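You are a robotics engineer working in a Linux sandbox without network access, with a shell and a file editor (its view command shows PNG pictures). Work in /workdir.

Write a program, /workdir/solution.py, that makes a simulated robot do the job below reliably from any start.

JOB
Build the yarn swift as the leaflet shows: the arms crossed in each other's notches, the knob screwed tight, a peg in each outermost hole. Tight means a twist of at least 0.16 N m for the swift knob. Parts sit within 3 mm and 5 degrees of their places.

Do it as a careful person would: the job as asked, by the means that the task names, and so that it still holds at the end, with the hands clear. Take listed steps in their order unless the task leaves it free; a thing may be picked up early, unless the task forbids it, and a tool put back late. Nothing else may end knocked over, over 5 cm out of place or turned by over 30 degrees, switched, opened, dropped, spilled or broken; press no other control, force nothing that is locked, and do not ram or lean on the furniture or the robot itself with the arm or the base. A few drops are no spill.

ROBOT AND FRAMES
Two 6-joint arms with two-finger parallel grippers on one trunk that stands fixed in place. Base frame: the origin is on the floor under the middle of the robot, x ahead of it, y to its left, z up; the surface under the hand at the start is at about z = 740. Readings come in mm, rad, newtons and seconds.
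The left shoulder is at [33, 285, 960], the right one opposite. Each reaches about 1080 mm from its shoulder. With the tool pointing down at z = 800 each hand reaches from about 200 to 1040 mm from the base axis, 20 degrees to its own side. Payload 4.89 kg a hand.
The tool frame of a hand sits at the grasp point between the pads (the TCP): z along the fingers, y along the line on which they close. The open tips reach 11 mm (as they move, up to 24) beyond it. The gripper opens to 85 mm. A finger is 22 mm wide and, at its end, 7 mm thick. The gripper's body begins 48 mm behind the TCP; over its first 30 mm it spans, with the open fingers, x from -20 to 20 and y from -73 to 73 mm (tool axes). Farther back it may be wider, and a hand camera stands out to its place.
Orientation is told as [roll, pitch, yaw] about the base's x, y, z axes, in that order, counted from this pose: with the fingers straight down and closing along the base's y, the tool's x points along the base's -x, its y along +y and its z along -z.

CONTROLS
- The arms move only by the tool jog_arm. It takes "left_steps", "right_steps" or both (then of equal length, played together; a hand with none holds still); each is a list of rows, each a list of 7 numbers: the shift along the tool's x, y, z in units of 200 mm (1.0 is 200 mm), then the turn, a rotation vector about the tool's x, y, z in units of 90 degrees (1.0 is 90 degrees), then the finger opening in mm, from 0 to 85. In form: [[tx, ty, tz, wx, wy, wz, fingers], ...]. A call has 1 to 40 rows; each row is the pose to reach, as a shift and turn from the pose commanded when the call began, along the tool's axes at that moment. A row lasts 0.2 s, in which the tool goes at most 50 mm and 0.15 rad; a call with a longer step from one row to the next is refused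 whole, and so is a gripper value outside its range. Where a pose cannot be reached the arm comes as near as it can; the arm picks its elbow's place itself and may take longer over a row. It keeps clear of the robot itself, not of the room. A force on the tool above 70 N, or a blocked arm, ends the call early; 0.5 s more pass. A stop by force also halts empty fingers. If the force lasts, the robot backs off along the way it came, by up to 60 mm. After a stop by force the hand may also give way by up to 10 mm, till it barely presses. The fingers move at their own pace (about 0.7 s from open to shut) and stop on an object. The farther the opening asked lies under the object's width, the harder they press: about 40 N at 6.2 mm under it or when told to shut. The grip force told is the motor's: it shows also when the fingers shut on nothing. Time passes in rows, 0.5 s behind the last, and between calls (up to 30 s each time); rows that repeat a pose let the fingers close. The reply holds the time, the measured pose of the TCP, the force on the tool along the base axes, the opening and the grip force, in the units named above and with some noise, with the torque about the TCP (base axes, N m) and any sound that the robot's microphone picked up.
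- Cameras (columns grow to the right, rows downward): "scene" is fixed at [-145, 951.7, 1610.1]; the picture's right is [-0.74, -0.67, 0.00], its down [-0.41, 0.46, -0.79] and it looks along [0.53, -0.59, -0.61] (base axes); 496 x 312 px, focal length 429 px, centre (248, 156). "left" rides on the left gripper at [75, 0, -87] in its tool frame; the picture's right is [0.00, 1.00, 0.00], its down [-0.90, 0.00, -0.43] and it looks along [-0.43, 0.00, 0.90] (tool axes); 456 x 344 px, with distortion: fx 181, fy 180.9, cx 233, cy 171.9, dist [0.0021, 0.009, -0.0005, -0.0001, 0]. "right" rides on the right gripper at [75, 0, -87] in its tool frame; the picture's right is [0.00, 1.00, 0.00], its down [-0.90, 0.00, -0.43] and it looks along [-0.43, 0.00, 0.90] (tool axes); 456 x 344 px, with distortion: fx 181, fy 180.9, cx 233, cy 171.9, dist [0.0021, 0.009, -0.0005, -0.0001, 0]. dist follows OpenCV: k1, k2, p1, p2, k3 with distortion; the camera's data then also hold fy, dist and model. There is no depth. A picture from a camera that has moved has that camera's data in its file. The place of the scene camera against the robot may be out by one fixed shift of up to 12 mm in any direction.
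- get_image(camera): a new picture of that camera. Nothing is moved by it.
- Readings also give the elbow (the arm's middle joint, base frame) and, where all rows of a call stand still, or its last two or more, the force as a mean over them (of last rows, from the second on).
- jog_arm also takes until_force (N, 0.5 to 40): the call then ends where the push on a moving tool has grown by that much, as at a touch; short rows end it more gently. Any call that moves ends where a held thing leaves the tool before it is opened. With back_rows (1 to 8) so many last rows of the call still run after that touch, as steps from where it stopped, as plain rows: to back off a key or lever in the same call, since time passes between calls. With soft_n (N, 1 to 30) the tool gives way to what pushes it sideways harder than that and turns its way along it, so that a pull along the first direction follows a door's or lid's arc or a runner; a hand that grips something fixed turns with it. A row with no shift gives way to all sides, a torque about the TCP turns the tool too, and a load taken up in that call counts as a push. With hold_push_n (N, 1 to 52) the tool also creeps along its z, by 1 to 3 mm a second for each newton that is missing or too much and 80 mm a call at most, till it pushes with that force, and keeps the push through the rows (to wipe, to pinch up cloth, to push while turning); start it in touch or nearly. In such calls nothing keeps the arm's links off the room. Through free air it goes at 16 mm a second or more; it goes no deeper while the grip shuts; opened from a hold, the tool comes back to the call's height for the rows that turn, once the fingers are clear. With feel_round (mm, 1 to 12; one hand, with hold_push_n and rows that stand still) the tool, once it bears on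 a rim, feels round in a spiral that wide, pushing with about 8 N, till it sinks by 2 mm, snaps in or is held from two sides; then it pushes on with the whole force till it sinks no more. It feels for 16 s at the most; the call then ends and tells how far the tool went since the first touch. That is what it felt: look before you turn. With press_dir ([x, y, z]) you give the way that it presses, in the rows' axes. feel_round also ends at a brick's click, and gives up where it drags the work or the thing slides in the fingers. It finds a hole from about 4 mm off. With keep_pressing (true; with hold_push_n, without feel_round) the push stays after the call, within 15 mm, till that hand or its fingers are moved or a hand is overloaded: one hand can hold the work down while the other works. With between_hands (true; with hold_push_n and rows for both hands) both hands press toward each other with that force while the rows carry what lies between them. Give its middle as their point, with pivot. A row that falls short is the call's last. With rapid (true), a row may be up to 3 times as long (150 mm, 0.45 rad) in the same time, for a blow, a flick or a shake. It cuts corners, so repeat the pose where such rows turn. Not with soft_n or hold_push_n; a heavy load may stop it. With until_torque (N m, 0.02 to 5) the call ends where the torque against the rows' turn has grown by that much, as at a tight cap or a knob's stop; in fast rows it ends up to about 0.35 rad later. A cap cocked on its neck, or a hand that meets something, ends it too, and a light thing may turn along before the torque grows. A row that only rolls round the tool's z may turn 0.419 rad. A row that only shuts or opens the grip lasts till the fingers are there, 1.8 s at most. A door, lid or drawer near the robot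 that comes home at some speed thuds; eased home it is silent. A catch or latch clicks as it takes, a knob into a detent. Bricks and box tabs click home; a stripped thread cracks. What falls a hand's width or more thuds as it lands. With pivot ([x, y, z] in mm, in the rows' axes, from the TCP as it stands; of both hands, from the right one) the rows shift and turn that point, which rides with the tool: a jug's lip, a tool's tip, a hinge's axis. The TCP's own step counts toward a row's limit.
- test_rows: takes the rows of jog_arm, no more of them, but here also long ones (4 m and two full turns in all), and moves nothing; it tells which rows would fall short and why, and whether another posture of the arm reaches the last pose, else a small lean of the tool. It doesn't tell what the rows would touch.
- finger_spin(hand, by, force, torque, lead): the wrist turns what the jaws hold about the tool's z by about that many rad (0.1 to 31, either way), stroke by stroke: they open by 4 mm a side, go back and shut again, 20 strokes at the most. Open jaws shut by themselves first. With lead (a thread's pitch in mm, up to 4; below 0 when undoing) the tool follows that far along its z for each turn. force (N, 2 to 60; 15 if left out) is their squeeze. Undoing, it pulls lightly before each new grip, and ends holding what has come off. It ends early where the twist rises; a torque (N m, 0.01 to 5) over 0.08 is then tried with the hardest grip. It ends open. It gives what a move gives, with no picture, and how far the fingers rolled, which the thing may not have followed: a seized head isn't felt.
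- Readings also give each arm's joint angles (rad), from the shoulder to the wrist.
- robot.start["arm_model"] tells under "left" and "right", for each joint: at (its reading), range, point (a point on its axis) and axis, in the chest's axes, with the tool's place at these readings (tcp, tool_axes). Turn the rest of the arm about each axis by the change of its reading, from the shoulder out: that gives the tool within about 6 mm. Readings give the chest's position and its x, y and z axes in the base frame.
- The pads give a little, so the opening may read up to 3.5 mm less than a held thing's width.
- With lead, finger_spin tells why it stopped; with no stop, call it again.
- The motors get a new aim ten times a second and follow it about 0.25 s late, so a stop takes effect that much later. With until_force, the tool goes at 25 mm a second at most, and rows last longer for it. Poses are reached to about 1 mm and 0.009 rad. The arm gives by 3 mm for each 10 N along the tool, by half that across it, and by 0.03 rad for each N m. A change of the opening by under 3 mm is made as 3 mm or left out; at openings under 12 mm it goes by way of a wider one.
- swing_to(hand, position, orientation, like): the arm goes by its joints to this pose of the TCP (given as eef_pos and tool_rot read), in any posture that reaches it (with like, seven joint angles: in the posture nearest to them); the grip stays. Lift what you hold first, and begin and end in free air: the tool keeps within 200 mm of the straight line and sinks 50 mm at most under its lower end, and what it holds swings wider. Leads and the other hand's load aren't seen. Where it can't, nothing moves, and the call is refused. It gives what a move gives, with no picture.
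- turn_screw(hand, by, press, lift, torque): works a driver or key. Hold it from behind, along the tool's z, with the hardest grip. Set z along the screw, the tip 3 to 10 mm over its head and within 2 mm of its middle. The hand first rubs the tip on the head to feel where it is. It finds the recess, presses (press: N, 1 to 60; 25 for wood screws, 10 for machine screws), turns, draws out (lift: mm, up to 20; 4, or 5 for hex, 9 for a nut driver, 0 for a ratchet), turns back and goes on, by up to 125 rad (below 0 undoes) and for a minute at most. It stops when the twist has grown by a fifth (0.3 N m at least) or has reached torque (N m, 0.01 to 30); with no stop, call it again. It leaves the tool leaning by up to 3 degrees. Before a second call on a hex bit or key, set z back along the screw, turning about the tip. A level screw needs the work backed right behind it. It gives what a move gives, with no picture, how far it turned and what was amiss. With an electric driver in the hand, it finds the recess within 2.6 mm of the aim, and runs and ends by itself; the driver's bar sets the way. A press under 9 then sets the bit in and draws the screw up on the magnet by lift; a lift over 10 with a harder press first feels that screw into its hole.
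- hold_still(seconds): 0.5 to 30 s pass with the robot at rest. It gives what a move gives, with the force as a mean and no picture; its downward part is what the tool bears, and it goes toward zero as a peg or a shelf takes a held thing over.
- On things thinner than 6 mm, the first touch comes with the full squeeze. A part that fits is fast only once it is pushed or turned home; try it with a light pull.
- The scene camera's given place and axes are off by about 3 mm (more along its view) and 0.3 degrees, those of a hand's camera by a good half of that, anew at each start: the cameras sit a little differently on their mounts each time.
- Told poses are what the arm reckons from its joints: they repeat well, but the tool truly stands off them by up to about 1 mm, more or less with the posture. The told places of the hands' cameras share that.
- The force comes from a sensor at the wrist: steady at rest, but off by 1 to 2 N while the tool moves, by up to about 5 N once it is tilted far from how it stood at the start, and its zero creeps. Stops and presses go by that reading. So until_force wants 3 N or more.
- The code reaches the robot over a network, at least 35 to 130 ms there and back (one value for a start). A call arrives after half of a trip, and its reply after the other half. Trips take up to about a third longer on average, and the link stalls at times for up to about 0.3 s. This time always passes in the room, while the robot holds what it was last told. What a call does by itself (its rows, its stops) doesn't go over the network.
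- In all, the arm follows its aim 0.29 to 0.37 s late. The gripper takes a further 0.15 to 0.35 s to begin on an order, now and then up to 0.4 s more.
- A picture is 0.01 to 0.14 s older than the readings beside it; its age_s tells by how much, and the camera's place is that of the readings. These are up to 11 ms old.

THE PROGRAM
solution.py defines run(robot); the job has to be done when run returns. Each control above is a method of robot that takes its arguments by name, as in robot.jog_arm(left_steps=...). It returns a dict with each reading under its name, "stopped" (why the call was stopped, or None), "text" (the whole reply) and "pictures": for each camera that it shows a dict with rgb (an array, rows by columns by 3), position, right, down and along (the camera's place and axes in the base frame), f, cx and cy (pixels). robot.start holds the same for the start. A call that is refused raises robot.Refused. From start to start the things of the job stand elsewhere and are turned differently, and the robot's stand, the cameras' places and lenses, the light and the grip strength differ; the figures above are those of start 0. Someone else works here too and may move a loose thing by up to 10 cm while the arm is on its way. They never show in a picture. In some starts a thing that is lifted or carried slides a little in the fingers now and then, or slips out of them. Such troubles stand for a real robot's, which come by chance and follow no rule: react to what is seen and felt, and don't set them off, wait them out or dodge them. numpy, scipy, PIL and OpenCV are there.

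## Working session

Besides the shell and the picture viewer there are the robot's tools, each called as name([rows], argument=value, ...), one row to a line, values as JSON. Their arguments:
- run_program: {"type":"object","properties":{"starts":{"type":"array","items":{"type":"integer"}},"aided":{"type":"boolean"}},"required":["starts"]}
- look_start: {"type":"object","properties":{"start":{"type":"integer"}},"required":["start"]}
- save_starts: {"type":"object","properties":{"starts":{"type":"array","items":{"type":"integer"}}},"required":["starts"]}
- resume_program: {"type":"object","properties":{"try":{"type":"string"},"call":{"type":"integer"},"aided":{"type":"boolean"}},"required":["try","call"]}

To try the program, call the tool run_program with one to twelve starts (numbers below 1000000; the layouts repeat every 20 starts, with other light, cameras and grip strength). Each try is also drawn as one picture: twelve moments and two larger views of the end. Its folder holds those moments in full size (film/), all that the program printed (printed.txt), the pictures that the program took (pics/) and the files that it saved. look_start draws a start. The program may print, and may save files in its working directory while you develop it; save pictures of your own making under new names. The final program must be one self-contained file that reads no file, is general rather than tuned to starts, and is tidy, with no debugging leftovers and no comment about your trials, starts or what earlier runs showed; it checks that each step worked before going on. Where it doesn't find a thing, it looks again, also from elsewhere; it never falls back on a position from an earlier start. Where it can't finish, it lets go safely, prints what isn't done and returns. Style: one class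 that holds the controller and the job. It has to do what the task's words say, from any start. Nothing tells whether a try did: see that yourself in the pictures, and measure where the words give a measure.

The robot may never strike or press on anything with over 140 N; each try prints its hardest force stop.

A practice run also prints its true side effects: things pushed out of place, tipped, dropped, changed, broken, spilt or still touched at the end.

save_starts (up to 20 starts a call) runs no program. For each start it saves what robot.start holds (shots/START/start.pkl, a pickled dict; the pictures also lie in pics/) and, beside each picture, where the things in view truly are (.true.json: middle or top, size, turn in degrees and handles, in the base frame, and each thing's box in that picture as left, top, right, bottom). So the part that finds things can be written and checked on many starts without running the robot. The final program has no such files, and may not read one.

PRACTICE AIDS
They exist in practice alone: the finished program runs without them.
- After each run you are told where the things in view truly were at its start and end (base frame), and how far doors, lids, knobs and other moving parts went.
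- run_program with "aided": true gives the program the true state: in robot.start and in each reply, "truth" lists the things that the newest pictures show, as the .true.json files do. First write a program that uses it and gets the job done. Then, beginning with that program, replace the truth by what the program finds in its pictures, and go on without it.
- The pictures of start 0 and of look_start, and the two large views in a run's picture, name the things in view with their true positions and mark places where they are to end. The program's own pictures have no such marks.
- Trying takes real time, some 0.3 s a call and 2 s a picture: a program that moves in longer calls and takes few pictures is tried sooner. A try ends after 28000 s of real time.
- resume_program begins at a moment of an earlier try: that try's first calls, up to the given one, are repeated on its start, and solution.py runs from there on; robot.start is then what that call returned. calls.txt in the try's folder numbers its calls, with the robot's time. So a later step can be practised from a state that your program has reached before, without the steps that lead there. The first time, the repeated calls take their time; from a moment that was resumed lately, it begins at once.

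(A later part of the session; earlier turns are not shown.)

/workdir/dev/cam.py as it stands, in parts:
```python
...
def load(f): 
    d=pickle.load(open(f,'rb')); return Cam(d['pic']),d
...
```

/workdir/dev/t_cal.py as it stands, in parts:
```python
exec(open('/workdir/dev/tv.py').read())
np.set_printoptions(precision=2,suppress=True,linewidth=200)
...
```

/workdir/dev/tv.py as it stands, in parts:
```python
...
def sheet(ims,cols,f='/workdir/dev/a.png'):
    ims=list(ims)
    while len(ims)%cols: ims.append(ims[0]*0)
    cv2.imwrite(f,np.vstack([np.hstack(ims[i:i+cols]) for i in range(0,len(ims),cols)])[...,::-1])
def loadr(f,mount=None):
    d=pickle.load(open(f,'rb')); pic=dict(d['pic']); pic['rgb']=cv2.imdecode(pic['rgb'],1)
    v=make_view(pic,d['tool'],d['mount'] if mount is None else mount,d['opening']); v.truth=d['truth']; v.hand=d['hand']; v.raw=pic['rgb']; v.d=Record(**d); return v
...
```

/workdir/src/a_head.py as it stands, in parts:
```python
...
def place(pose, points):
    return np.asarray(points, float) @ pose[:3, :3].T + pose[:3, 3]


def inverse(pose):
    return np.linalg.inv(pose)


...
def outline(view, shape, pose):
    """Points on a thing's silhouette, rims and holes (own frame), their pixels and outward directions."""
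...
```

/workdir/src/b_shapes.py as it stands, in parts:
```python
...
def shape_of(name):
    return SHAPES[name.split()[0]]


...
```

View /workdir/dev/a.png

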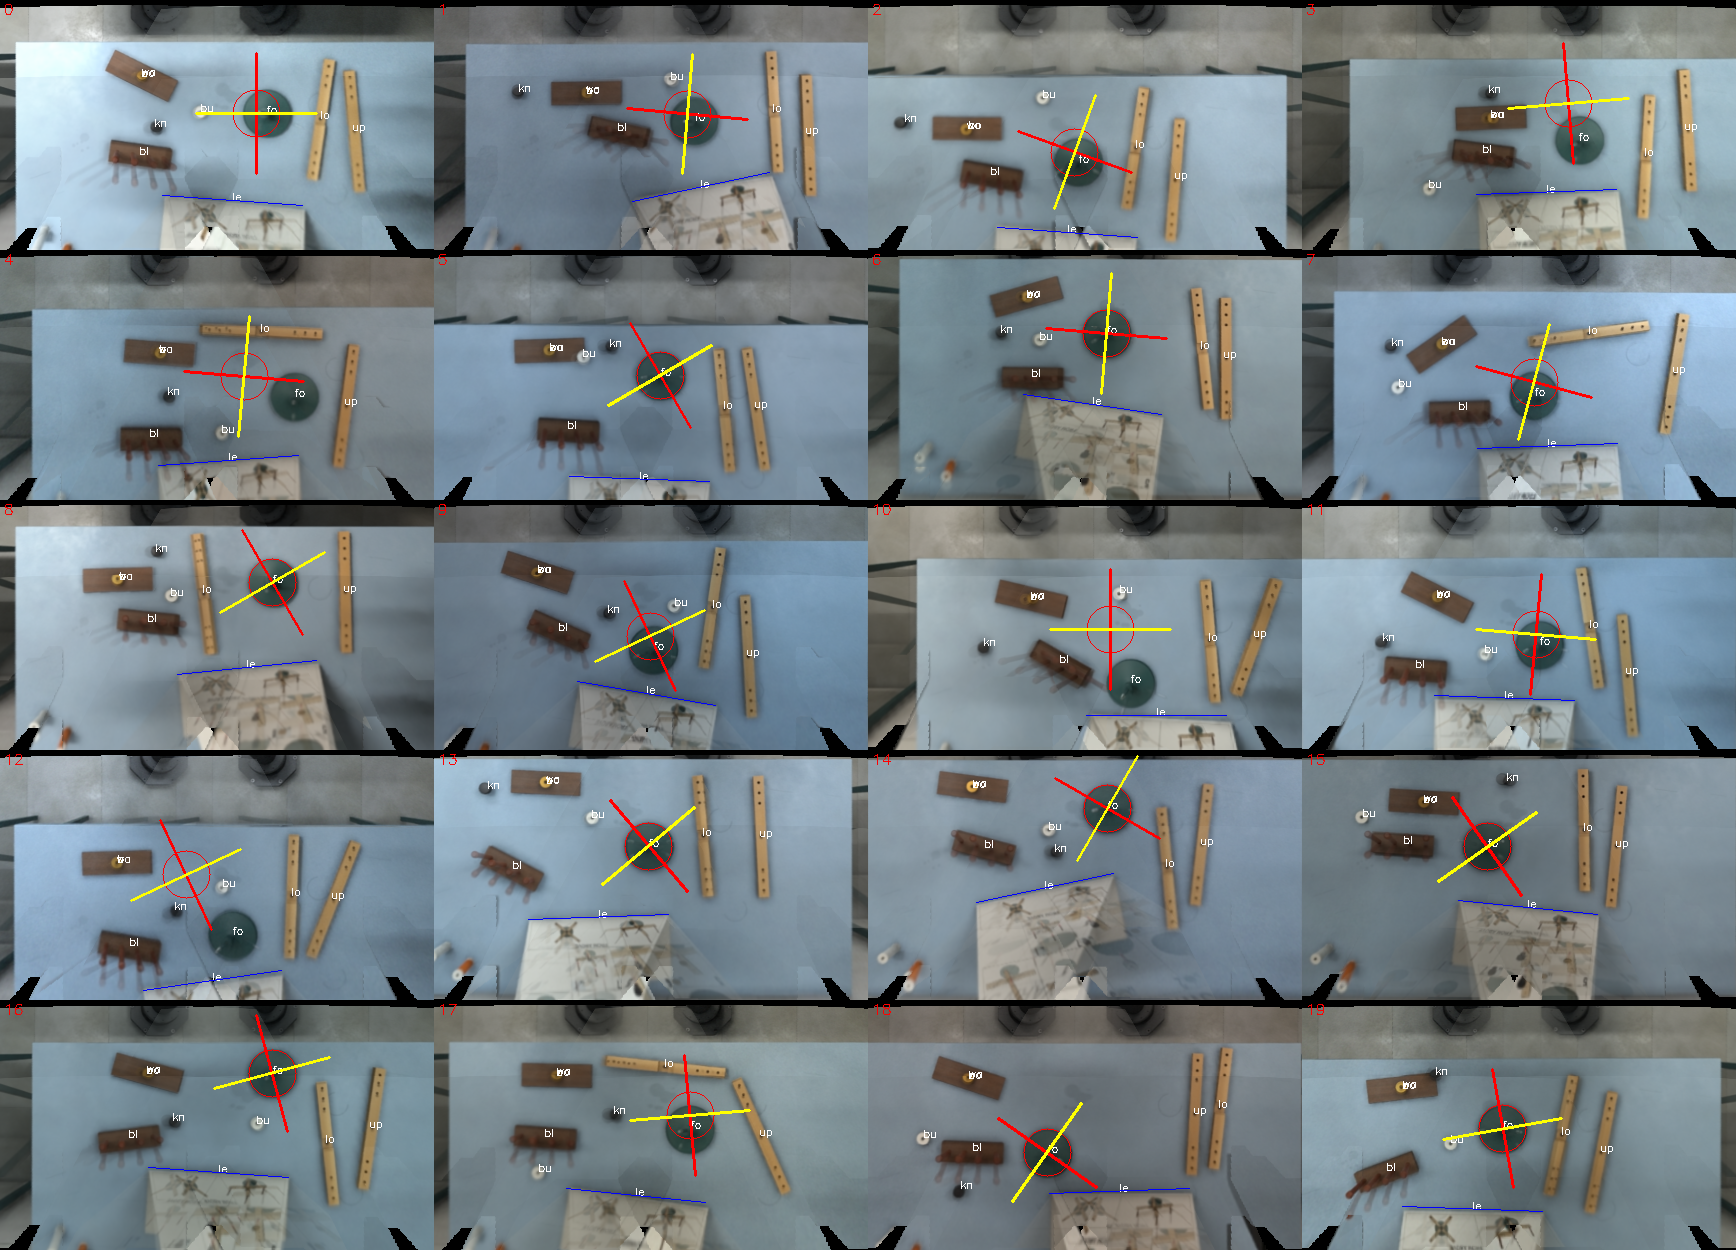

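run_program(starts=[1,3,4,5,8,9,10,11,12,13,14,15], aided=true)

```text
start 1: the program ran to its end; ended at 512 s after 200 calls; force stops 0; side effects: none; picture: runs/012_start1/film.png
truly, at the start (base frame, mm): swift foot middle [564.0, 131.0, 786.0], turned -5.0 degrees; bearing bush middle [437.0, 61.0, 746.0], turned 120.0 degrees; swift arm middle [534.0, 371.0, 749.0], turned 3.0 degrees; swift arm middle [604.0, 472.0, 749.0], turned 2.0 degrees; brass washer middle [474.0, -194.0, 758.0], turned -89.0 degrees; yarn peg middle [608.0, -30.0, 799.0], turned -103.0 degrees; yarn peg middle [597.0, -74.0, 799.0], turned -103.0 degrees; yarn peg middle [587.0, -118.0, 799.0], turned -103.0 degrees; yarn peg middle [577.0, -162.0, 799.0], turned -103.0 degrees; swift knob middle [470.0, -395.0, 754.0], turned 39.0 degrees; fittings board middle [474.0, -194.0, 748.0], turned -89.0 degrees; yarn peg block middle [592.0, -96.0, 751.0], turned -103.0 degrees
truly, at the end (base frame, mm): swift foot middle [544.0, 111.0, 786.0], turned 5.0 degrees; swift arm middle [545.0, 112.0, 806.0], turned 81.0 degrees; swift arm middle [545.0, 111.0, 806.0], turned -9.0 degrees; yarn peg middle [519.0, -46.0, 851.0], turned -104.0 degrees; yarn peg middle [703.0, 87.0, 851.0], turned 177.0 degrees; yarn peg middle [387.0, 136.0, 851.0], turned 176.0 degrees; yarn peg middle [571.0, 269.0, 851.0], turned 177.0 degrees; swift knob middle [544.0, 111.0, 835.0], turned 38.0 degrees
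[v60 r t=506.2 call=198] peg 3 confirm [ -25.  -157.6   57.9] [ 0.3 -0.  -0.3] 0.6 0.81
END t 512.1 ['foot', 'bush', 'lower', 'upper', 'washer', 'knob', 'peg 0', 'peg 1', 'peg 2', 'peg 3']

start 3: the program ran to its end; ended at 178 s after 111 calls; force stops 0; side effects: hw arm0 is still touched; picture: runs/012_start3/film.png
truly, at the start (base frame, mm): swift foot middle [620.0, 185.0, 786.0], turned 114.0 degrees; bearing bush middle [763.0, -267.0, 746.0], turned 144.0 degrees; swift arm middle [665.0, 380.0, 749.0], turned -3.0 degrees; swift arm middle [588.0, 502.0, 749.0], turned 3.0 degrees; brass washer middle [552.0, -82.0, 758.0], turned -88.0 degrees; yarn peg middle [667.0, -39.0, 799.0], turned -98.0 degrees; yarn peg middle [661.0, -84.0, 799.0], turned -98.0 degrees; yarn peg middle [655.0, -128.0, 799.0], turned -98.0 degrees; yarn peg middle [649.0, -173.0, 799.0], turned -98.0 degrees; swift knob middle [479.0, -86.0, 754.0], turned 176.0 degrees; yarn peg block middle [658.0, -106.0, 751.0], turned -98.0 degrees; fittings board middle [552.0, -82.0, 748.0], turned -88.0 degrees; leaflet middle [878.0, 94.0, 873.0], turned -88.0 degrees
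truly, at the end (base frame, mm): swift foot middle [500.0, 145.0, 786.0], turned 115.0 degrees; bearing bush middle [501.0, 145.0, 791.0], turned 144.0 degrees; swift arm middle [299.0, 609.0, 1016.0], turned 0.0 degrees; swift arm middle [588.0, 502.0, 749.0], turned 3.0 degrees; brass washer middle [552.0, -82.0, 758.0], turned -88.0 degrees; yarn peg middle [667.0, -39.0, 799.0], turned -98.0 degrees; yarn peg middle [661.0, -84.0, 799.0], turned -98.0 degrees; yarn peg middle [655.0, -128.0, 799.0], turned -98.0 degrees; yarn peg middle [649.0, -173.0, 799.0], turned -98.0 degrees; swift knob middle [479.0, -86.0, 754.0], turned 176.0 degrees
Stopped: the lower would not go into its place. Not done: lower, upper, washer, knob, peg 0, peg 1, peg 2, peg 3
END t 178.0 ['foot', 'bush']

start 4: the program ran to its end; ended at 501 s after 200 calls; force stops 0; side effects: none; picture: runs/012_start4/film.png
truly, at the start (base frame, mm): swift foot middle [645.0, 231.0, 786.0], turned 169.0 degrees; bearing bush middle [750.0, 13.0, 746.0], turned -160.0 degrees; swift arm middle [448.0, 131.0, 749.0], turned 87.0 degrees; swift arm middle [668.0, 381.0, 749.0], turned -7.0 degrees; brass washer middle [507.0, -173.0, 758.0], turned -94.0 degrees; yarn peg middle [764.0, -132.0, 799.0], turned -90.0 degrees; yarn peg middle [763.0, -177.0, 799.0], turned -90.0 degrees; yarn peg middle [763.0, -222.0, 799.0], turned -90.0 degrees; yarn peg middle [763.0, -267.0, 799.0], turned -90.0 degrees; swift knob middle [636.0, -148.0, 754.0], turned 127.0 degrees; fittings board middle [507.0, -173.0, 748.0], turned -94.0 degrees; yarn peg block middle [763.0, -200.0, 751.0], turned -90.0 degrees; leaflet middle [935.0, 38.0, 873.0], turned -86.0 degrees
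truly, at the end (base frame, mm): swift foot middle [585.0, 81.0, 786.0], turned 164.0 degrees; swift arm middle [584.0, 82.0, 806.0], turned -3.0 degrees; swift arm middle [584.0, 82.0, 806.0], turned -94.0 degrees; brass washer middle [585.0, 81.0, 817.0], turned -100.0 degrees; yarn peg middle [572.0, -78.0, 851.0], turned -90.0 degrees; yarn peg middle [743.0, 73.0, 851.0], turned -81.0 degrees; yarn peg middle [425.0, 91.0, 851.0], turned -23.0 degrees; yarn peg middle [596.0, 241.0, 851.0], turned -170.0 degrees; swift knob middle [585.0, 81.0, 835.0], turned 139.0 degrees
[v60 r t=495.7 call=198] peg 3 confirm [ -12.6 -159.3   57.6] [-0.7 -0.4 -1.1] 0.1 0.98
END t 501.3 ['foot', 'bush', 'lower', 'upper', 'washer', 'knob', 'peg 0', 'peg 1', 'peg 2', 'peg 3']

start 5: the program ran to its end; ended at 472 s after 185 calls; force stops 0; side effects: none; picture: runs/012_start5/film.png
truly, at the start (base frame, mm): swift foot middle [578.0, 30.0, 786.0], turned -164.0 degrees; bearing bush middle [520.0, -204.0, 754.0], turned -54.0 degrees; swift arm middle [675.0, 221.0, 749.0], turned -175.0 degrees; swift arm middle [672.0, 313.0, 749.0], turned 8.0 degrees; brass washer middle [501.0, -303.0, 758.0], turned -88.0 degrees; yarn peg middle [742.0, -180.0, 799.0], turned -93.0 degrees; yarn peg middle [739.0, -225.0, 799.0], turned -93.0 degrees; yarn peg middle [737.0, -270.0, 799.0], turned -93.0 degrees; yarn peg middle [734.0, -315.0, 799.0], turned -93.0 degrees; swift knob middle [489.0, -123.0, 754.0], turned 84.0 degrees; fittings board middle [501.0, -303.0, 748.0], turned -88.0 degrees; yarn peg block middle [738.0, -247.0, 751.0], turned -93.0 degrees
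truly, at the end (base frame, mm): swift foot middle [578.0, 30.0, 786.0], turned -169.0 degrees; swift arm middle [578.0, 30.0, 806.0], turned -153.0 degrees; swift arm middle [578.0, 30.0, 806.0], turned -62.0 degrees; brass washer middle [578.0, 30.0, 817.0], turned -91.0 degrees; yarn peg middle [653.0, -111.0, 851.0], turned -108.0 degrees; yarn peg middle [436.0, -43.0, 851.0], turned 176.0 degrees; yarn peg middle [720.0, 103.0, 851.0], turned 177.0 degrees; swift knob middle [578.0, 30.0, 835.0], turned 88.0 degrees
[v56 r t=466.6 call=183] peg 3 confirm [  74.3 -140.8   59.1] [ 0.9  1.  -0. ] 0.5 0.97
END t 472.4 ['foot', 'bush', 'lower', 'upper', 'washer', 'knob', 'peg 0', 'peg 1', 'peg 2', 'peg 3']

start 8: the program ran to its end; ended at 460 s after 183 calls; force stops 0; side effects: none; picture: runs/012_start8/film.png
truly, at the start (base frame, mm): swift foot middle [448.0, 167.0, 786.0], turned 143.0 degrees; bearing bush middle [486.0, -137.0, 746.0], turned 99.0 degrees; swift arm middle [480.0, -40.0, 749.0], turned 7.0 degrees; swift arm middle [473.0, 382.0, 749.0], turned 1.0 degrees; brass washer middle [438.0, -297.0, 758.0], turned -89.0 degrees; yarn peg middle [571.0, -141.0, 799.0], turned -96.0 degrees; yarn peg middle [566.0, -186.0, 799.0], turned -96.0 degrees; yarn peg middle [562.0, -231.0, 799.0], turned -96.0 degrees; yarn peg middle [557.0, -276.0, 799.0], turned -96.0 degrees; swift knob middle [354.0, -183.0, 754.0], turned -59.0 degrees; fittings board middle [438.0, -297.0, 748.0], turned -89.0 degrees; leaflet middle [804.0, 104.0, 873.0], turned -85.0 degrees; yarn peg block middle [564.0, -208.0, 751.0], turned -96.0 degrees; cotton reel middle [846.0, -520.0, 768.0], turned -90.0 degrees; cotton reel middle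 [896.0, -450.0, 768.0], turned -90.0 degrees
truly, at the end (base frame, mm): swift foot middle [448.0, 168.0, 786.0], turned 139.0 degrees; swift arm middle [449.0, 168.0, 806.0], turned 28.0 degrees; swift arm middle [449.0, 167.0, 806.0], turned -62.0 degrees; brass washer middle [448.0, 167.0, 817.0], turned -91.0 degrees; yarn peg middle [523.0, 25.0, 851.0], turned -96.0 degrees; yarn peg middle [590.0, 242.0, 851.0], turned -175.0 degrees; swift knob middle [448.0, 168.0, 835.0], turned -55.0 degrees; fittings board middle [438.0, -297.0, 748.0], turned -89.0 degrees
[v55 r t=454.0 call=181] peg 3 confirm [  75.6 -142.4   57.4] [ 0.4 -0.1 -1.1] 0.2 0.88
END t 459.8 ['foot', 'bush', 'lower', 'upper', 'washer', 'knob', 'peg 0', 'peg 1', 'peg 2', 'peg 3']

start 9: the program ran to its end; ended at 157 s after 92 calls; force stops 0; side effects: none; picture: runs/012_start9/film.png
truly, at the start (base frame, mm): swift foot middle [654.0, 8.0, 786.0], turned -178.0 degrees; bearing bush middle [521.0, 69.0, 746.0], turned 97.0 degrees; swift arm middle [526.0, 185.0, 749.0], turned 172.0 degrees; swift arm middle [670.0, 291.0, 749.0], turned 3.0 degrees; brass washer middle [417.0, -341.0, 758.0], turned -108.0 degrees; yarn peg middle [620.0, -216.0, 799.0], turned -114.0 degrees; yarn peg middle [602.0, -257.0, 799.0], turned -114.0 degrees; yarn peg middle [583.0, -298.0, 799.0], turned -114.0 degrees; yarn peg middle [565.0, -339.0, 799.0], turned -114.0 degrees; swift knob middle [540.0, -130.0, 754.0], turned -112.0 degrees; yarn peg block middle [593.0, -277.0, 751.0], turned -114.0 degrees; fittings board middle [417.0, -341.0, 748.0], turned -108.0 degrees; cotton reel middle [896.0, -570.0, 768.0], turned -90.0 degrees
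truly, at the end (base frame, mm): swift foot middle [614.0, -3.0, 786.0], turned 152.0 degrees; swift arm middle [614.0, -3.0, 806.0], turned -155.0 degrees; swift arm middle [657.0, 242.0, 749.0], turned -8.0 degrees; brass washer middle [417.0, -341.0, 758.0], turned -108.0 degrees; yarn peg middle [620.0, -216.0, 799.0], turned -114.0 degrees; yarn peg middle [602.0, -257.0, 799.0], turned -114.0 degrees; yarn peg middle [583.0, -298.0, 799.0], turned -114.0 degrees; yarn peg middle [565.0, -339.0, 799.0], turned -114.0 degrees; swift knob middle [540.0, -130.0, 754.0], turned -112.0 degrees; fittings board middle [417.0, -341.0, 748.0], turned -108.0 degrees
Stopped: the upper slipped out. Not done: upper, washer, knob, peg 0, peg 1, peg 2, peg 3
END t 156.6 ['foot', 'bush', 'lower']

start 10: the program ran to its end; ended at 500 s after 198 calls; force stops 0; side effects: none; picture: runs/012_start10/film.png
truly, at the start (base frame, mm): swift foot middle [747.0, 137.0, 786.0], turned -88.0 degrees; bearing bush middle [478.0, 104.0, 746.0], turned -58.0 degrees; swift arm middle [618.0, 373.0, 749.0], turned 4.0 degrees; swift arm middle [608.0, 510.0, 749.0], turned -20.0 degrees; brass washer middle [495.0, -163.0, 758.0], turned -103.0 degrees; yarn peg middle [720.0, -17.0, 799.0], turned -119.0 degrees; yarn peg middle [698.0, -56.0, 799.0], turned -119.0 degrees; yarn peg middle [675.0, -95.0, 799.0], turned -119.0 degrees; yarn peg middle [653.0, -134.0, 799.0], turned -119.0 degrees; swift knob middle [638.0, -306.0, 754.0], turned -2.0 degrees; yarn peg block middle [687.0, -76.0, 751.0], turned -119.0 degrees; fittings board middle [495.0, -163.0, 748.0], turned -103.0 degrees; cotton reel middle [946.0, -420.0, 768.0], turned -90.0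 degrees; cotton reel middle [996.0, -350.0, 768.0], turned -90.0 degrees
truly, at the end (base frame, mm): swift foot middle [587.0, 78.0, 786.0], turned -100.0 degrees; swift arm middle [588.0, 78.0, 806.0], turned -1.0 degrees; swift arm middle [588.0, 78.0, 806.0], turned -91.0 degrees; brass washer middle [587.0, 78.0, 817.0], turned -105.0 degrees; yarn peg middle [585.0, -82.0, 851.0], turned -160.0 degrees; yarn peg middle [748.0, 75.0, 851.0], turned -179.0 degrees; yarn peg middle [428.0, 81.0, 851.0], turned -180.0 degrees; yarn peg middle [590.0, 238.0, 851.0], turned -179.0 degrees; swift knob middle [587.0, 78.0, 835.0], turned 2.0 degrees
[v59 r t=494.5 call=196] peg 3 confirm [  -1.5 -160.3   58.2] [ 0.1 -0.1 -0.7] 0.4 0.76
END t 500.3 ['foot', 'bush', 'lower', 'upper', 'washer', 'knob', 'peg 0', 'peg 1', 'peg 2', 'peg 3']

start 11: the program ran to its end; ended at 502 s after 201 calls; force stops 0; side effects: none; picture: runs/012_start11/film.png
truly, at the start (base frame, mm): swift foot middle [638.0, 60.0, 786.0], turned 160.0 degrees; bearing bush middle [662.0, -104.0, 746.0], turned 173.0 degrees; swift arm middle [583.0, 212.0, 749.0], turned -172.0 degrees; swift arm middle [725.0, 323.0, 749.0], turned 5.0 degrees; brass washer middle [492.0, -247.0, 758.0], turned -117.0 degrees; yarn peg middle [712.0, -245.0, 799.0], turned -95.0 degrees; yarn peg middle [708.0, -290.0, 799.0], turned -95.0 degrees; yarn peg middle [704.0, -335.0, 799.0], turned -95.0 degrees; yarn peg middle [701.0, -380.0, 799.0], turned -95.0 degrees; swift knob middle [621.0, -410.0, 754.0], turned 70.0 degrees; fittings board middle [492.0, -247.0, 748.0], turned -117.0 degrees; yarn peg block middle [706.0, -313.0, 751.0], turned -95.0 degrees
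truly, at the end (base frame, mm): swift foot middle [607.0, 51.0, 786.0], turned 146.0 degrees; swift arm middle [607.0, 51.0, 806.0], turned 167.0 degrees; swift arm middle [607.0, 51.0, 806.0], turned 78.0 degrees; brass washer middle [606.0, 51.0, 817.0], turned -121.0 degrees; yarn peg middle [596.0, -109.0, 792.0], turned -101.0 degrees; yarn peg middle [665.0, -13.0, 748.0], turned -45.0 degrees; swift knob middle [607.0, 51.0, 835.0], turned 54.0 degrees
[v59 r t=496.0 call=199] peg 3 confirm [ -12.5 -159.7   59.3] [-0.3 -0.5  0.3] 0.1 0.28
END t 501.6 ['foot', 'bush', 'lower', 'upper', 'washer', 'knob', 'peg 0', 'peg 1', 'peg 2', 'peg 3']

start 12: the program ran to its end; ended at 237 s after 154 calls; force stops 0; side effects: hw knob is still touched; picture: runs/012_start12/film.png
truly, at the start (base frame, mm): swift foot middle [753.0, 52.0, 786.0], turned -142.0 degrees; bearing bush middle [608.0, 21.0, 746.0], turned -54.0 degrees; swift arm middle [632.0, 227.0, 749.0], turned -2.0 degrees; swift arm middle [641.0, 349.0, 749.0], turned -22.0 degrees; brass washer middle [539.0, -297.0, 758.0], turned -88.0 degrees; yarn peg middle [800.0, -194.0, 799.0], turned -100.0 degrees; yarn peg middle [792.0, -238.0, 799.0], turned -100.0 degrees; yarn peg middle [784.0, -282.0, 799.0], turned -100.0 degrees; yarn peg middle [776.0, -327.0, 799.0], turned -100.0 degrees; swift knob middle [679.0, -124.0, 754.0], turned -133.0 degrees; fittings board middle [539.0, -297.0, 748.0], turned -88.0 degrees; yarn peg block middle [788.0, -260.0, 751.0], turned -100.0 degrees
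truly, at the end (base frame, mm): swift foot middle [513.0, -25.0, 786.0], turned -151.0 degrees; swift arm middle [513.0, -25.0, 806.0], turned 15.0 degrees; swift arm middle [513.0, -26.0, 806.0], turned -75.0 degrees; brass washer middle [512.0, -25.0, 817.0], turned -79.0 degrees; yarn peg middle [800.0, -194.0, 799.0], turned -100.0 degrees; yarn peg middle [792.0, -238.0, 799.0], turned -100.0 degrees; yarn peg middle [784.0, -282.0, 799.0], turned -100.0 degrees; yarn peg middle [776.0, -327.0, 799.0], turned -100.0 degrees; swift knob middle [333.0, -609.0, 1024.0], turned -135.0 degrees
Stopped: the knob would not go into its place. Not done: knob, peg 0, peg 1, peg 2, peg 3
END t 236.8 ['foot', 'bush', 'lower', 'upper', 'washer']

start 13: the program ran to its end; ended at 195 s after 116 calls; force stops 0; side effects: none; picture: runs/012_start13/film.png
truly, at the start (base frame, mm): swift foot middle [491.0, -3.0, 786.0], turned -74.0 degrees; bearing bush middle [405.0, -177.0, 746.0], turned -39.0 degrees; swift arm middle [458.0, 159.0, 749.0], turned 5.0 degrees; swift arm middle [460.0, 330.0, 749.0], turned 3.0 degrees; brass washer middle [300.0, -316.0, 758.0], turned -92.0 degrees; yarn peg middle [588.0, -355.0, 799.0], turned -117.0 degrees; yarn peg middle [568.0, -395.0, 799.0], turned -117.0 degrees; yarn peg middle [547.0, -435.0, 799.0], turned -117.0 degrees; yarn peg middle [526.0, -475.0, 799.0], turned -117.0 degrees; swift knob middle [318.0, -492.0, 754.0], turned 27.0 degrees; leaflet middle [802.0, -152.0, 873.0], turned -88.0 degrees; yarn peg block middle [557.0, -415.0, 751.0], turned -117.0 degrees; cotton reel middle [796.0, -620.0, 768.0], turned -90.0 degrees
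truly, at the end (base frame, mm): swift foot middle [491.0, -3.0, 786.0], turned -74.0 degrees; swift arm middle [491.0, -4.0, 806.0], turned 40.0 degrees; swift arm middle [492.0, -4.0, 806.0], turned -50.0 degrees; brass washer middle [300.0, -316.0, 758.0], turned -92.0 degrees; yarn peg middle [588.0, -355.0, 799.0], turned -117.0 degrees; yarn peg middle [568.0, -395.0, 799.0], turned -117.0 degrees; yarn peg middle [547.0, -435.0, 799.0], turned -117.0 degrees; yarn peg middle [526.0, -475.0, 799.0], turned -117.0 degrees; swift knob middle [318.0, -492.0, 754.0], turned 27.0 degrees; yarn peg block middle [557.0, -415.0, 751.0], turned -117.0 degrees; fittings board middle [300.0, -316.0, 748.0], turned -92.0 degrees
Stopped: the washer could not be grasped. Not done: washer, knob, peg 0, peg 1, peg 2, peg 3
END t 195.4 ['foot', 'bush', 'lower', 'upper']

start 14: the program ran to its end; ended at 183 s after 116 calls; force stops 0; side effects: none; picture: runs/012_start14/film.png
truly, at the start (base frame, mm): swift foot middle [375.0, 70.0, 786.0], turned -121.0 degrees; bearing bush middle [438.0, -110.0, 746.0], turned 179.0 degrees; swift arm middle [550.0, 247.0, 749.0], turned 5.0 degrees; swift arm middle [481.0, 348.0, 749.0], turned -6.0 degrees; brass washer middle [309.0, -337.0, 758.0], turned -97.0 degrees; yarn peg middle [510.0, -237.0, 799.0], turned -105.0 degrees; yarn peg middle [498.0, -280.0, 799.0], turned -105.0 degrees; yarn peg middle [487.0, -324.0, 799.0], turned -105.0 degrees; yarn peg middle [475.0, -368.0, 799.0], turned -105.0 degrees; swift knob middle [504.0, -90.0, 754.0], turned -171.0 degrees; yarn peg block middle [492.0, -302.0, 751.0], turned -105.0 degrees; leaflet middle [715.0, -99.0, 873.0], turned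 -78.0 degrees; fittings board middle [309.0, -337.0, 748.0], turned -97.0 degrees
truly, at the end (base frame, mm): swift foot middle [375.0, 70.0, 786.0], turned -121.0 degrees; swift arm middle [375.0, 69.0, 806.0], turned 55.0 degrees; swift arm middle [376.0, 70.0, 806.0], turned -35.0 degrees; brass washer middle [309.0, -337.0, 758.0], turned -97.0 degrees; yarn peg middle [510.0, -237.0, 799.0], turned -105.0 degrees; yarn peg middle [498.0, -280.0, 799.0], turned -105.0 degrees; yarn peg middle [487.0, -324.0, 799.0], turned -105.0 degrees; yarn peg middle [475.0, -368.0, 799.0], turned -105.0 degrees; swift knob middle [504.0, -90.0, 754.0], turned -171.0 degrees; fittings board middle [309.0, -337.0, 748.0], turned -97.0 degrees
Stopped: the washer could not be grasped. Not done: washer, knob, peg 0, peg 1, peg 2, peg 3
END t 182.7 ['foot', 'bush', 'lower', 'upper']

start 15: the program ran to its end; ended at 121 s after 63 calls; force stops 0; side effects: none; picture: runs/012_start15/film.png
truly, at the start (base frame, mm): swift foot middle [489.0, -93.0, 786.0], turned 175.0 degrees; bearing bush middle [399.0, -468.0, 746.0], turned 85.0 degrees; swift arm middle [441.0, 198.0, 749.0], turned 1.0 degrees; swift arm middle [489.0, 293.0, 749.0], turned -5.0 degrees; brass washer middle [354.0, -284.0, 758.0], turned -93.0 degrees; yarn peg middle [486.0, -278.0, 799.0], turned -93.0 degrees; yarn peg middle [483.0, -323.0, 799.0], turned -93.0 degrees; yarn peg middle [480.0, -368.0, 799.0], turned -93.0 degrees; yarn peg middle [478.0, -413.0, 799.0], turned -93.0 degrees; swift knob middle [291.0, -35.0, 754.0], turned -52.0 degrees; leaflet middle [771.0, 21.0, 873.0], turned -97.0 degrees; yarn peg block middle [482.0, -346.0, 751.0],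 turned -93.0 degrees; cotton reel middle [796.0, -570.0, 768.0], turned -90.0 degrees; cotton reel middle [846.0, -500.0, 768.0], turned -90.0 degrees
truly, at the end (base frame, mm): swift foot middle [489.0, -93.0, 786.0], turned 175.0 degrees; bearing bush middle [490.0, -93.0, 791.0], turned 84.0 degrees; swift arm middle [476.0, -1.0, 749.0], turned 27.0 degrees; swift arm middle [489.0, 293.0, 749.0], turned -5.0 degrees; brass washer middle [354.0, -284.0, 758.0], turned -93.0 degrees; yarn peg middle [486.0, -278.0, 799.0], turned -93.0 degrees; yarn peg middle [483.0, -323.0, 799.0], turned -93.0 degrees; yarn peg middle [480.0, -368.0, 799.0], turned -93.0 degrees; yarn peg middle [478.0, -413.0, 799.0], turned -93.0 degrees; yarn peg block middle [482.0, -346.0, 751.0], turned -93.0 degrees; fittings board middle [354.0, -284.0, 748.0], turned -93.0 degrees
Stopped: the lower slipped out. Not done: lower, upper, washer, knob, peg 0, peg 1, peg 2, peg 3
END t 120.9 ['foot', 'bush']
```

```bash
cd /workdir/runs && f(){ sed 's/\[v\([0-9]*\) . t=[0-9.]* call=\([0-9]*\)\]/v\1c\2/g; s/  */ /g' 012_start$1/log.txt | cut -c1-260; }; echo == 3; f 3 | tail -26; echo == 9; f 9 | tail -6; echo == 15; f 15 | tail -5; echo == 13; f 13 | tail -10; echo == 12; f 12 | tail -27
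```

```text
== 3
v31c81 lower in hand [0.06 0.53 0. ] 0.39 [4.49 0.52 0.04] 0.43
foot seen [499.7 145.3] 1.0
correction [ 1.2 -1.2 -0. ]
short 35.8 [-1.0, 0.1, 2.3] True
v32c86 lower in hand [-0.15 0.01 -0.52] 0.4 [ 4.34 -0.01 0.11] 0.43
foot seen [499.7 145.1] 1.0
correction [-0.1 -0.3 -0.6]
short 36.2 [0.2, -0.3, 1.6] True
v33c91 lower in hand [-0.06 0. 0.04] 0.39 [ 4.56 -0.01 0.58] 0.44
foot seen [499.9 144.9] 1.0
correction [ 0.2 -0.2 0. ]
short 36.3 [0.5, -0.5, 0.6] True
v34c96 lower in hand [-0.1 -0.01 -0.06] 0.39 [ 2.84 0.01 -0.29] 0.41
foot seen [499.8 145. ] 1.0
correction [ 0. -0.1 0. ]
short 36.4 [0.2, -0.8, 1.1] True
v35c101 lower in hand [-0.55 -0.08 3.08] 0.4 [-0.63 -0.05 2.95] 0.4
foot seen [499.8 144.9] 1.0
correction [0.1 0. 3.1]
short 35.3 [-0.1, 0.0, 0.5] True
v36c106 lower in hand [-0.26 0.04 -0.46] 0.39 [ 3.59 0.04 -0.42] 0.42
foot seen [499.8 145.1] 1.0
correction [-0.1 0.1 -0.5]
short 35.7 [0.4, -0.4, 0.2] True
Stopped: the lower would not go into its place. Not done: lower, upper, washer, knob, peg 0, peg 1, peg 2, peg 3
END t 178.0 ['foot', 'bush']
== 9
v30c82 lower confirm [ 0.1 0.3 57. ] [ 0.2 0.8 -0.3] 0.4 0.98
v31c84 upper respot [3. 0. 0.] 0.94
v32c86 upper measured [668.4 291.1 739.2] 0.97
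 !! 90 jog_arm t 151.0 ['heard: thud', 'stopped in row 8 (left hand): the held thing left the tool; the commanded pose is now the measured one']
Stopped: the upper slipped out. Not done: upper, washer, knob, peg 0, peg 1, peg 2, peg 3
END t 156.6 ['foot', 'bush', 'lower']
== 15
v23c55 lower respot [3. 0. 0.] 0.93
v24c57 lower measured [441.9 197.4 740.1] 0.97
 !! 61 jog_arm t 114.8 ['heard: thud', 'stopped in row 10 (left hand): the held thing left the tool; the commanded pose is now the measured one']
Stopped: the lower slipped out. Not done: lower, upper, washer, knob, peg 0, peg 1, peg 2, peg 3
END t 120.9 ['foot', 'bush']
== 13
v34c94 washer measured [ 301.2 -317.1 754.6] 0.8
 !! 96 jog_arm t 170.3 ["right hand out of reach, approached as far as the arm can: row 5 (row 5: the arm would meet the robot's body; short by 6.0 mm and 0.0 rad)"]
v35c100 washer respot [0. 0. 0.] 1.0
v36c102 washer measured [ 301.3 -317.3 755.1] 0.77
 !! 104 jog_arm t 179.3 ["right hand out of reach, approached as far as the arm can: row 6 (row 6: the arm would meet the robot's body; short by 6.0 mm and 0.0 rad)"]
v37c108 washer respot [-2. 0. 0.] 1.0
v38c110 washer measured [ 301.6 -317.2 754.3] 0.79
 !! 112 jog_arm t 188.3 ["right hand out of reach, approached as far as the arm can: row 6 (row 6: the arm would meet the robot's body; short by 6.0 mm and 0.0 rad)"]
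Stopped: the washer could not be grasped. Not done: washer, knob, peg 0, peg 1, peg 2, peg 3
END t 195.4 ['foot', 'bush', 'lower', 'upper']
== 12
v42c119 knob measured [ 679.5 -125. 739.2] 0.98
v43c124 knob in hand [-0.15 -1.3 0.2 ] 0.76 [-0.26 -1.36 -0.31] 0.87
foot seen [512.7 -26.1] 1.0
correction [-0. 1.3 0.1]
short 4.5 [0.0, 0.0, 1.3] True
v44c129 knob in hand [-0.1 -0.12 0.12] 0.74 [ 0.13 -0.2 -0.67] 0.84
foot seen [512.7 -26.2] 1.0
correction [-0. 0. 0.1]
short 4.5 [0.1, 0.3, 1.4] True
v45c134 knob in hand [-0.06 -0. 0.1 ] 0.83 [-0.38 -0.07 -0.1 ] 0.87
foot seen [512.7 -26.2] 0.98
correction [0.1 0.1 0. ]
short 4.4 [-0.6, 0.2, 0.6] True
v46c139 knob in hand [ 0.01 -0.03 -0.02] 0.78 [ 0.27 -0.1 -0.89] 0.84
foot seen [512.7 -26.1] 0.98
correction [-0. 0.2 -0. ]
short 4.4 [0.4, 0.2, 1.1] True
v47c144 knob in hand [0.01 0.04 0.01] 0.83 [-0.17 0.01 -0.1 ] 0.88
foot seen [513. -26.2] 0.98
correction [ 0.4 -0.1 -0.1]
short 4.4 [-0.3, 0.3, 1.1] True
v48c149 knob in hand [-0.35 -0.19 -4.17] 0.87 [-1.01 -0.16 -3.19] 0.88
foot seen [512.9 -26.3] 0.98
correction [-0.3 0.2 -4.2]
short 5.7 [0.1, -0.1, 1.5] True
Stopped: the knob would not go into its place. Not done: knob, peg 0, peg 1, peg 2, peg 3
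END t 236.8 ['foot', 'bush', 'lower', 'upper', 'washer']
```

```bash
cd /workdir/runs && f(){ sed 's/\[v\([0-9]*\) . t=[0-9.]* call=\([0-9]*\)\]/v\1c\2/g; s/  */ /g' 012_start$1/log.txt | cut -c1-260; }; echo == 11; f 11 | tail -48
```

```text
== 11
v37c106 washer measured [ 493.3 -246.4 755.3] 0.75
v38c111 washer in hand [ 0.03 0.9 -0.3 ] 0.63 [-0.28 0.88 0.11] 0.63
foot seen [608.1 51.4] 1.0
correction [ 0.2 -0.8 -0.3]
short 0.3 [-0.6, -0.5, 4.5] False
v39c116 washer confirm [-0.1 -0.2 74.5] [-0.4 -0.2 -0.8] 0.2 0.78
v40c118 knob respot [ 2. -2. 0.] 0.98
v41c120 knob measured [ 621.5 -409.5 739.7] 1.0
v42c125 knob in hand [-0.03 0.85 -0.05] 1.0 [-0.51 0.86 0.72] 1.0
foot seen [608.3 51.4] 1.0
correction [ 0. -0.9 0.3]
short 0.1 [-0.2, -0.5, 0.5] True
spin 8.4 [608.3, 50.9, 863.1] [-0.012, 0.008, 1.028] None
spin 16.8 [607.9, 50.8, 862.3] [0.0, 0.009, -1.092] None
spin 25.2 [607.9, 50.7, 860.9] [-0.005, 0.005, -0.065] None
spin 33.6 [607.8, 50.4, 859.9] [-0.007, 0.012, 0.962] None
 !! 136 finger_spin t 399.8 ['fingers rolled: 3.962', 'strokes: 4', 'stopped: the twist at the wrist rose to the torque asked for']
spin 37.5 [607.1, 51.0, 859.8] [0.003, 0.005, 0.965] the twist at the wrist rose to the torque asked for
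v43c139 knob confirm [-1.8 0. 82.1] [ 0.1 -0.3 -2. ] 0.5 0.89
v44c141 block measured [ 706.5 -312. 740. ] 1.0
v45c143 block measured [ 706.5 -311.7 740. ] 1.0
v46c149 peg 0 in hand [-0.01 0.74 0.23] 1.0 [ 0.31 0.73 -0.55] 1.0
upper seen [608.8 51.5 797.1] [2.000e-02 1.000e-02 8.378e+01] 0.06
correction [ 0.5 -0.9 0.6]
short 0.6 [-0.3, -0.3, 0.6] False
v47c154 peg 0 confirm [ 11.6 160.3 56.8] [-0.3 1.2 -0.4] 0.9 0.1
v48c156 block measured [ 706.8 -311.6 740. ] 0.99
v49c158 block measured [ 706.9 -311.7 740. ] 1.0
v50c164 peg 1 in hand [-0.13 0.82 -0.04] 0.95 [ 0.58 0.8 -1.79] 0.95
lower seen [608.1 51.5 797. ] [ 0. -0.05 -6.08] 0.14
correction [ 0.3 -0.8 0.1]
short 0.3 [-0.3, -0.1, -0.1] False
v51c169 peg 1 confirm [-159.9 12. 57.4] [-0.7 -0.9 -1.6] 0.8 0.12
v52c171 block measured [ 707.4 -311.9 740. ] 0.98
v53c173 block measured [ 707.7 -312.1 740. ] 0.99
v54c179 peg 2 in hand [-0.4 0.93 -0.1 ] 0.78 [ 0.14 0.97 -2.07] 0.8
lower seen [608.2 51.4 797. ] [ 0. 0.05 -5.78] 0.12
correction [ 0.1 -1. -0.2]
short -0.3 [-0.8, -0.3, 0.8] False
v55c184 peg 2 confirm [160.1 -13.8 58.2] [ 0.2 -1.1 0.1] 1.5 0.31
v56c186 block measured [ 707.9 -311.7 740. ] 1.0
v57c188 block measured [ 707.7 -311.9 740. ] 1.0
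v58c194 peg 3 in hand [-0.34 0.77 -0.22] 1.0 [-0.33 0.76 -0.48] 1.0
upper seen [608.4 51.7 797. ] [-1.000e-02 1.000e-02 8.578e+01] 0.11
correction [ 0.1 -0.6 -0.2]
short -0.1 [-0.3, 0.7, -0.1] False
v59c199 peg 3 confirm [ -12.5 -159.7 59.3] [-0.3 -0.5 0.3] 0.1 0.28
END t 501.6 ['foot', 'bush', 'lower', 'upper', 'washer', 'knob', 'peg 0', 'peg 1', 'peg 2', 'peg 3']
```

```bash
cd /workdir && cat > dev/t_show.py <<'EOF'
import sys; exec(open('/workdir/dev/tv.py').read())
ims=[]
for a in sys.argv[1:]:
    r,n=a.split(':'); v=loadr(glob.glob(f'/workdir/runs/{r}/v{int(n):03d}.pkl')[0]); d=v.d
    items=[(shape_of(k),p) for k,p in d.at.items() if shape_of(k).pieces]
    if d.load: items.append((shape_of(d.load['name']),d.tool@d.load['pose']))
    S=2; im=cv2.resize(v.raw,None,fx=S,fy=S,interpolation=cv2.INTER_CUBIC)
    for sh,p in items:
        try:
            for q in outline(v,sh,p)[1]: cv2.circle(im,tuple(np.round((q+.5)*S-.5).astype(int).tolist()),1,(255,0,0),-1)
        except Exception as e: pass
    cv2.putText(im,a,(5,18),0,.6,(255,255,0),2); ims.append(im)
    if d.load and d.truth:
        for t in d.truth:
            l=place(inverse(d.tool),t['centre'])
            if np.linalg.norm(l)<60: print(a,t['name'],'in tool',l.round(1),'tilt',t['tilt'],'model',place(d.load['pose'],(0,0,shape_of(d.load['name']).bulk[:,2].max()/2)).round(1))
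sheet(ims,2)
EOF
python3 dev/t_show.py 012_start3:30 012_start3:31 012_start12:43 012_start11:46; sed 's/\[v\([0-9]*\) . t=[0-9.]* call=\([0-9]*\)\]/v\1c\2/g; s/  */ /g' runs/012_start12/log.txt | cut -c1-200 | head -42 | grep -v respot
```

```text
012_start3:31 swift arm in tool [30.2  0.3 17.7] tilt 0 model [ 0.3 -0.  17.8]
012_start12:43 brass washer in tool [ 0.6  0.6 57.2] tilt 0 model [ 0.2  0.  20.9]
012_start12:43 swift knob in tool [ 0.6 -0.3 21.2] tilt 8 model [ 0.2  0.  20.9]
012_start11:46 yarn peg in tool [ 0.2 -0.4 23. ] tilt 0 model [-0.2  0.  22.9]
v6c13 foot measured [754.8 50.2 740. ] 1.0
v7c15 v8c17 v9c19 v10c21 v11c23 plan [754. 51.] [574. -99.] 29.999999999999996 80.7
v13c27 foot measured [753.8 51.4 740. ] 1.0
foot carried 27.9 [-0.5, 0.2, -15.4] None
v15c38 foot measured [573.2 -99.3 739.9] 1.0
v17c43 foot measured [538.6 -58.6 739.9] 0.05
v19c47 foot measured [511.7 -27.4 739.9] 1.0
v26c61 bush measured [607.8 19.7 740.2] 0.89
v27c66 bush in hand [ 0.53 -1.1 -0.39] 0.84 [ 0.86 -1.11 -0.79] 0.84
foot seen [513. -26.1] 1.0
correction [ 0.8 1.3 -0.5]
short 0.2 [-0.9, -0.5, 5.2] False
v28c71 bush confirm [-0.3 0. 47.1] [-0.6 0.1 2. ] 0.4 0.72
plan [513. -26.] [513. -26.] 14.999999999999998 45.2
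v30c76 lower measured [632.5 227.1 740.5] 0.97
v31c81 lower in hand [-0. -0.03 -0.64] 0.88 [-0.06 -0.03 -0.58] 0.9
foot seen [513.5 -25.9] 1.0
correction [ 0.5 0.2 -0.7]
short 0.5 [-0.8, 1.0, 4.3] False
v32c86 lower confirm [ 0.6 0.1 57.7] [ 0.2 -0. 0.3] 0.1 0.98
v34c90 upper measured [641.3 349. 740.7] 0.96
v35c95 upper in hand [ 0.56 -0.08 -0.29] 0.97 [ 0.72 -0.08 -0.57] 0.97
foot seen [513.4 -26.1] 0.92
lower seen [513.7 -26.2 797. ] [ 2.3000e-01 -5.0000e-02 -1.6474e+02] 1.0
correction [ 0.5 -0.8 -0.3]
short 0.3 [-0.9, 0.4, 4.4] False
v36c100 upper confirm [-0.4 -1.5 55.9] [ 0.3 -1.7 -1.5] 0.2 0.88
v38c105 washer measured [ 539.4 -298. 755.9] 0.76
v39c110 washer in hand [ 0.31 -1.07 0.81] 0.75 [ 0.08 -1.08 1.18] 0.75
foot seen [512.8 -26.1] 1.0
correction [-0.3 1. 0.8]
short -0.6 [0.0, -0.2, 3.2] False
v40c115 washer confirm [ 0.2 0.3 73.5] [-0.2 0. -0.8] 0.2 0.78
```

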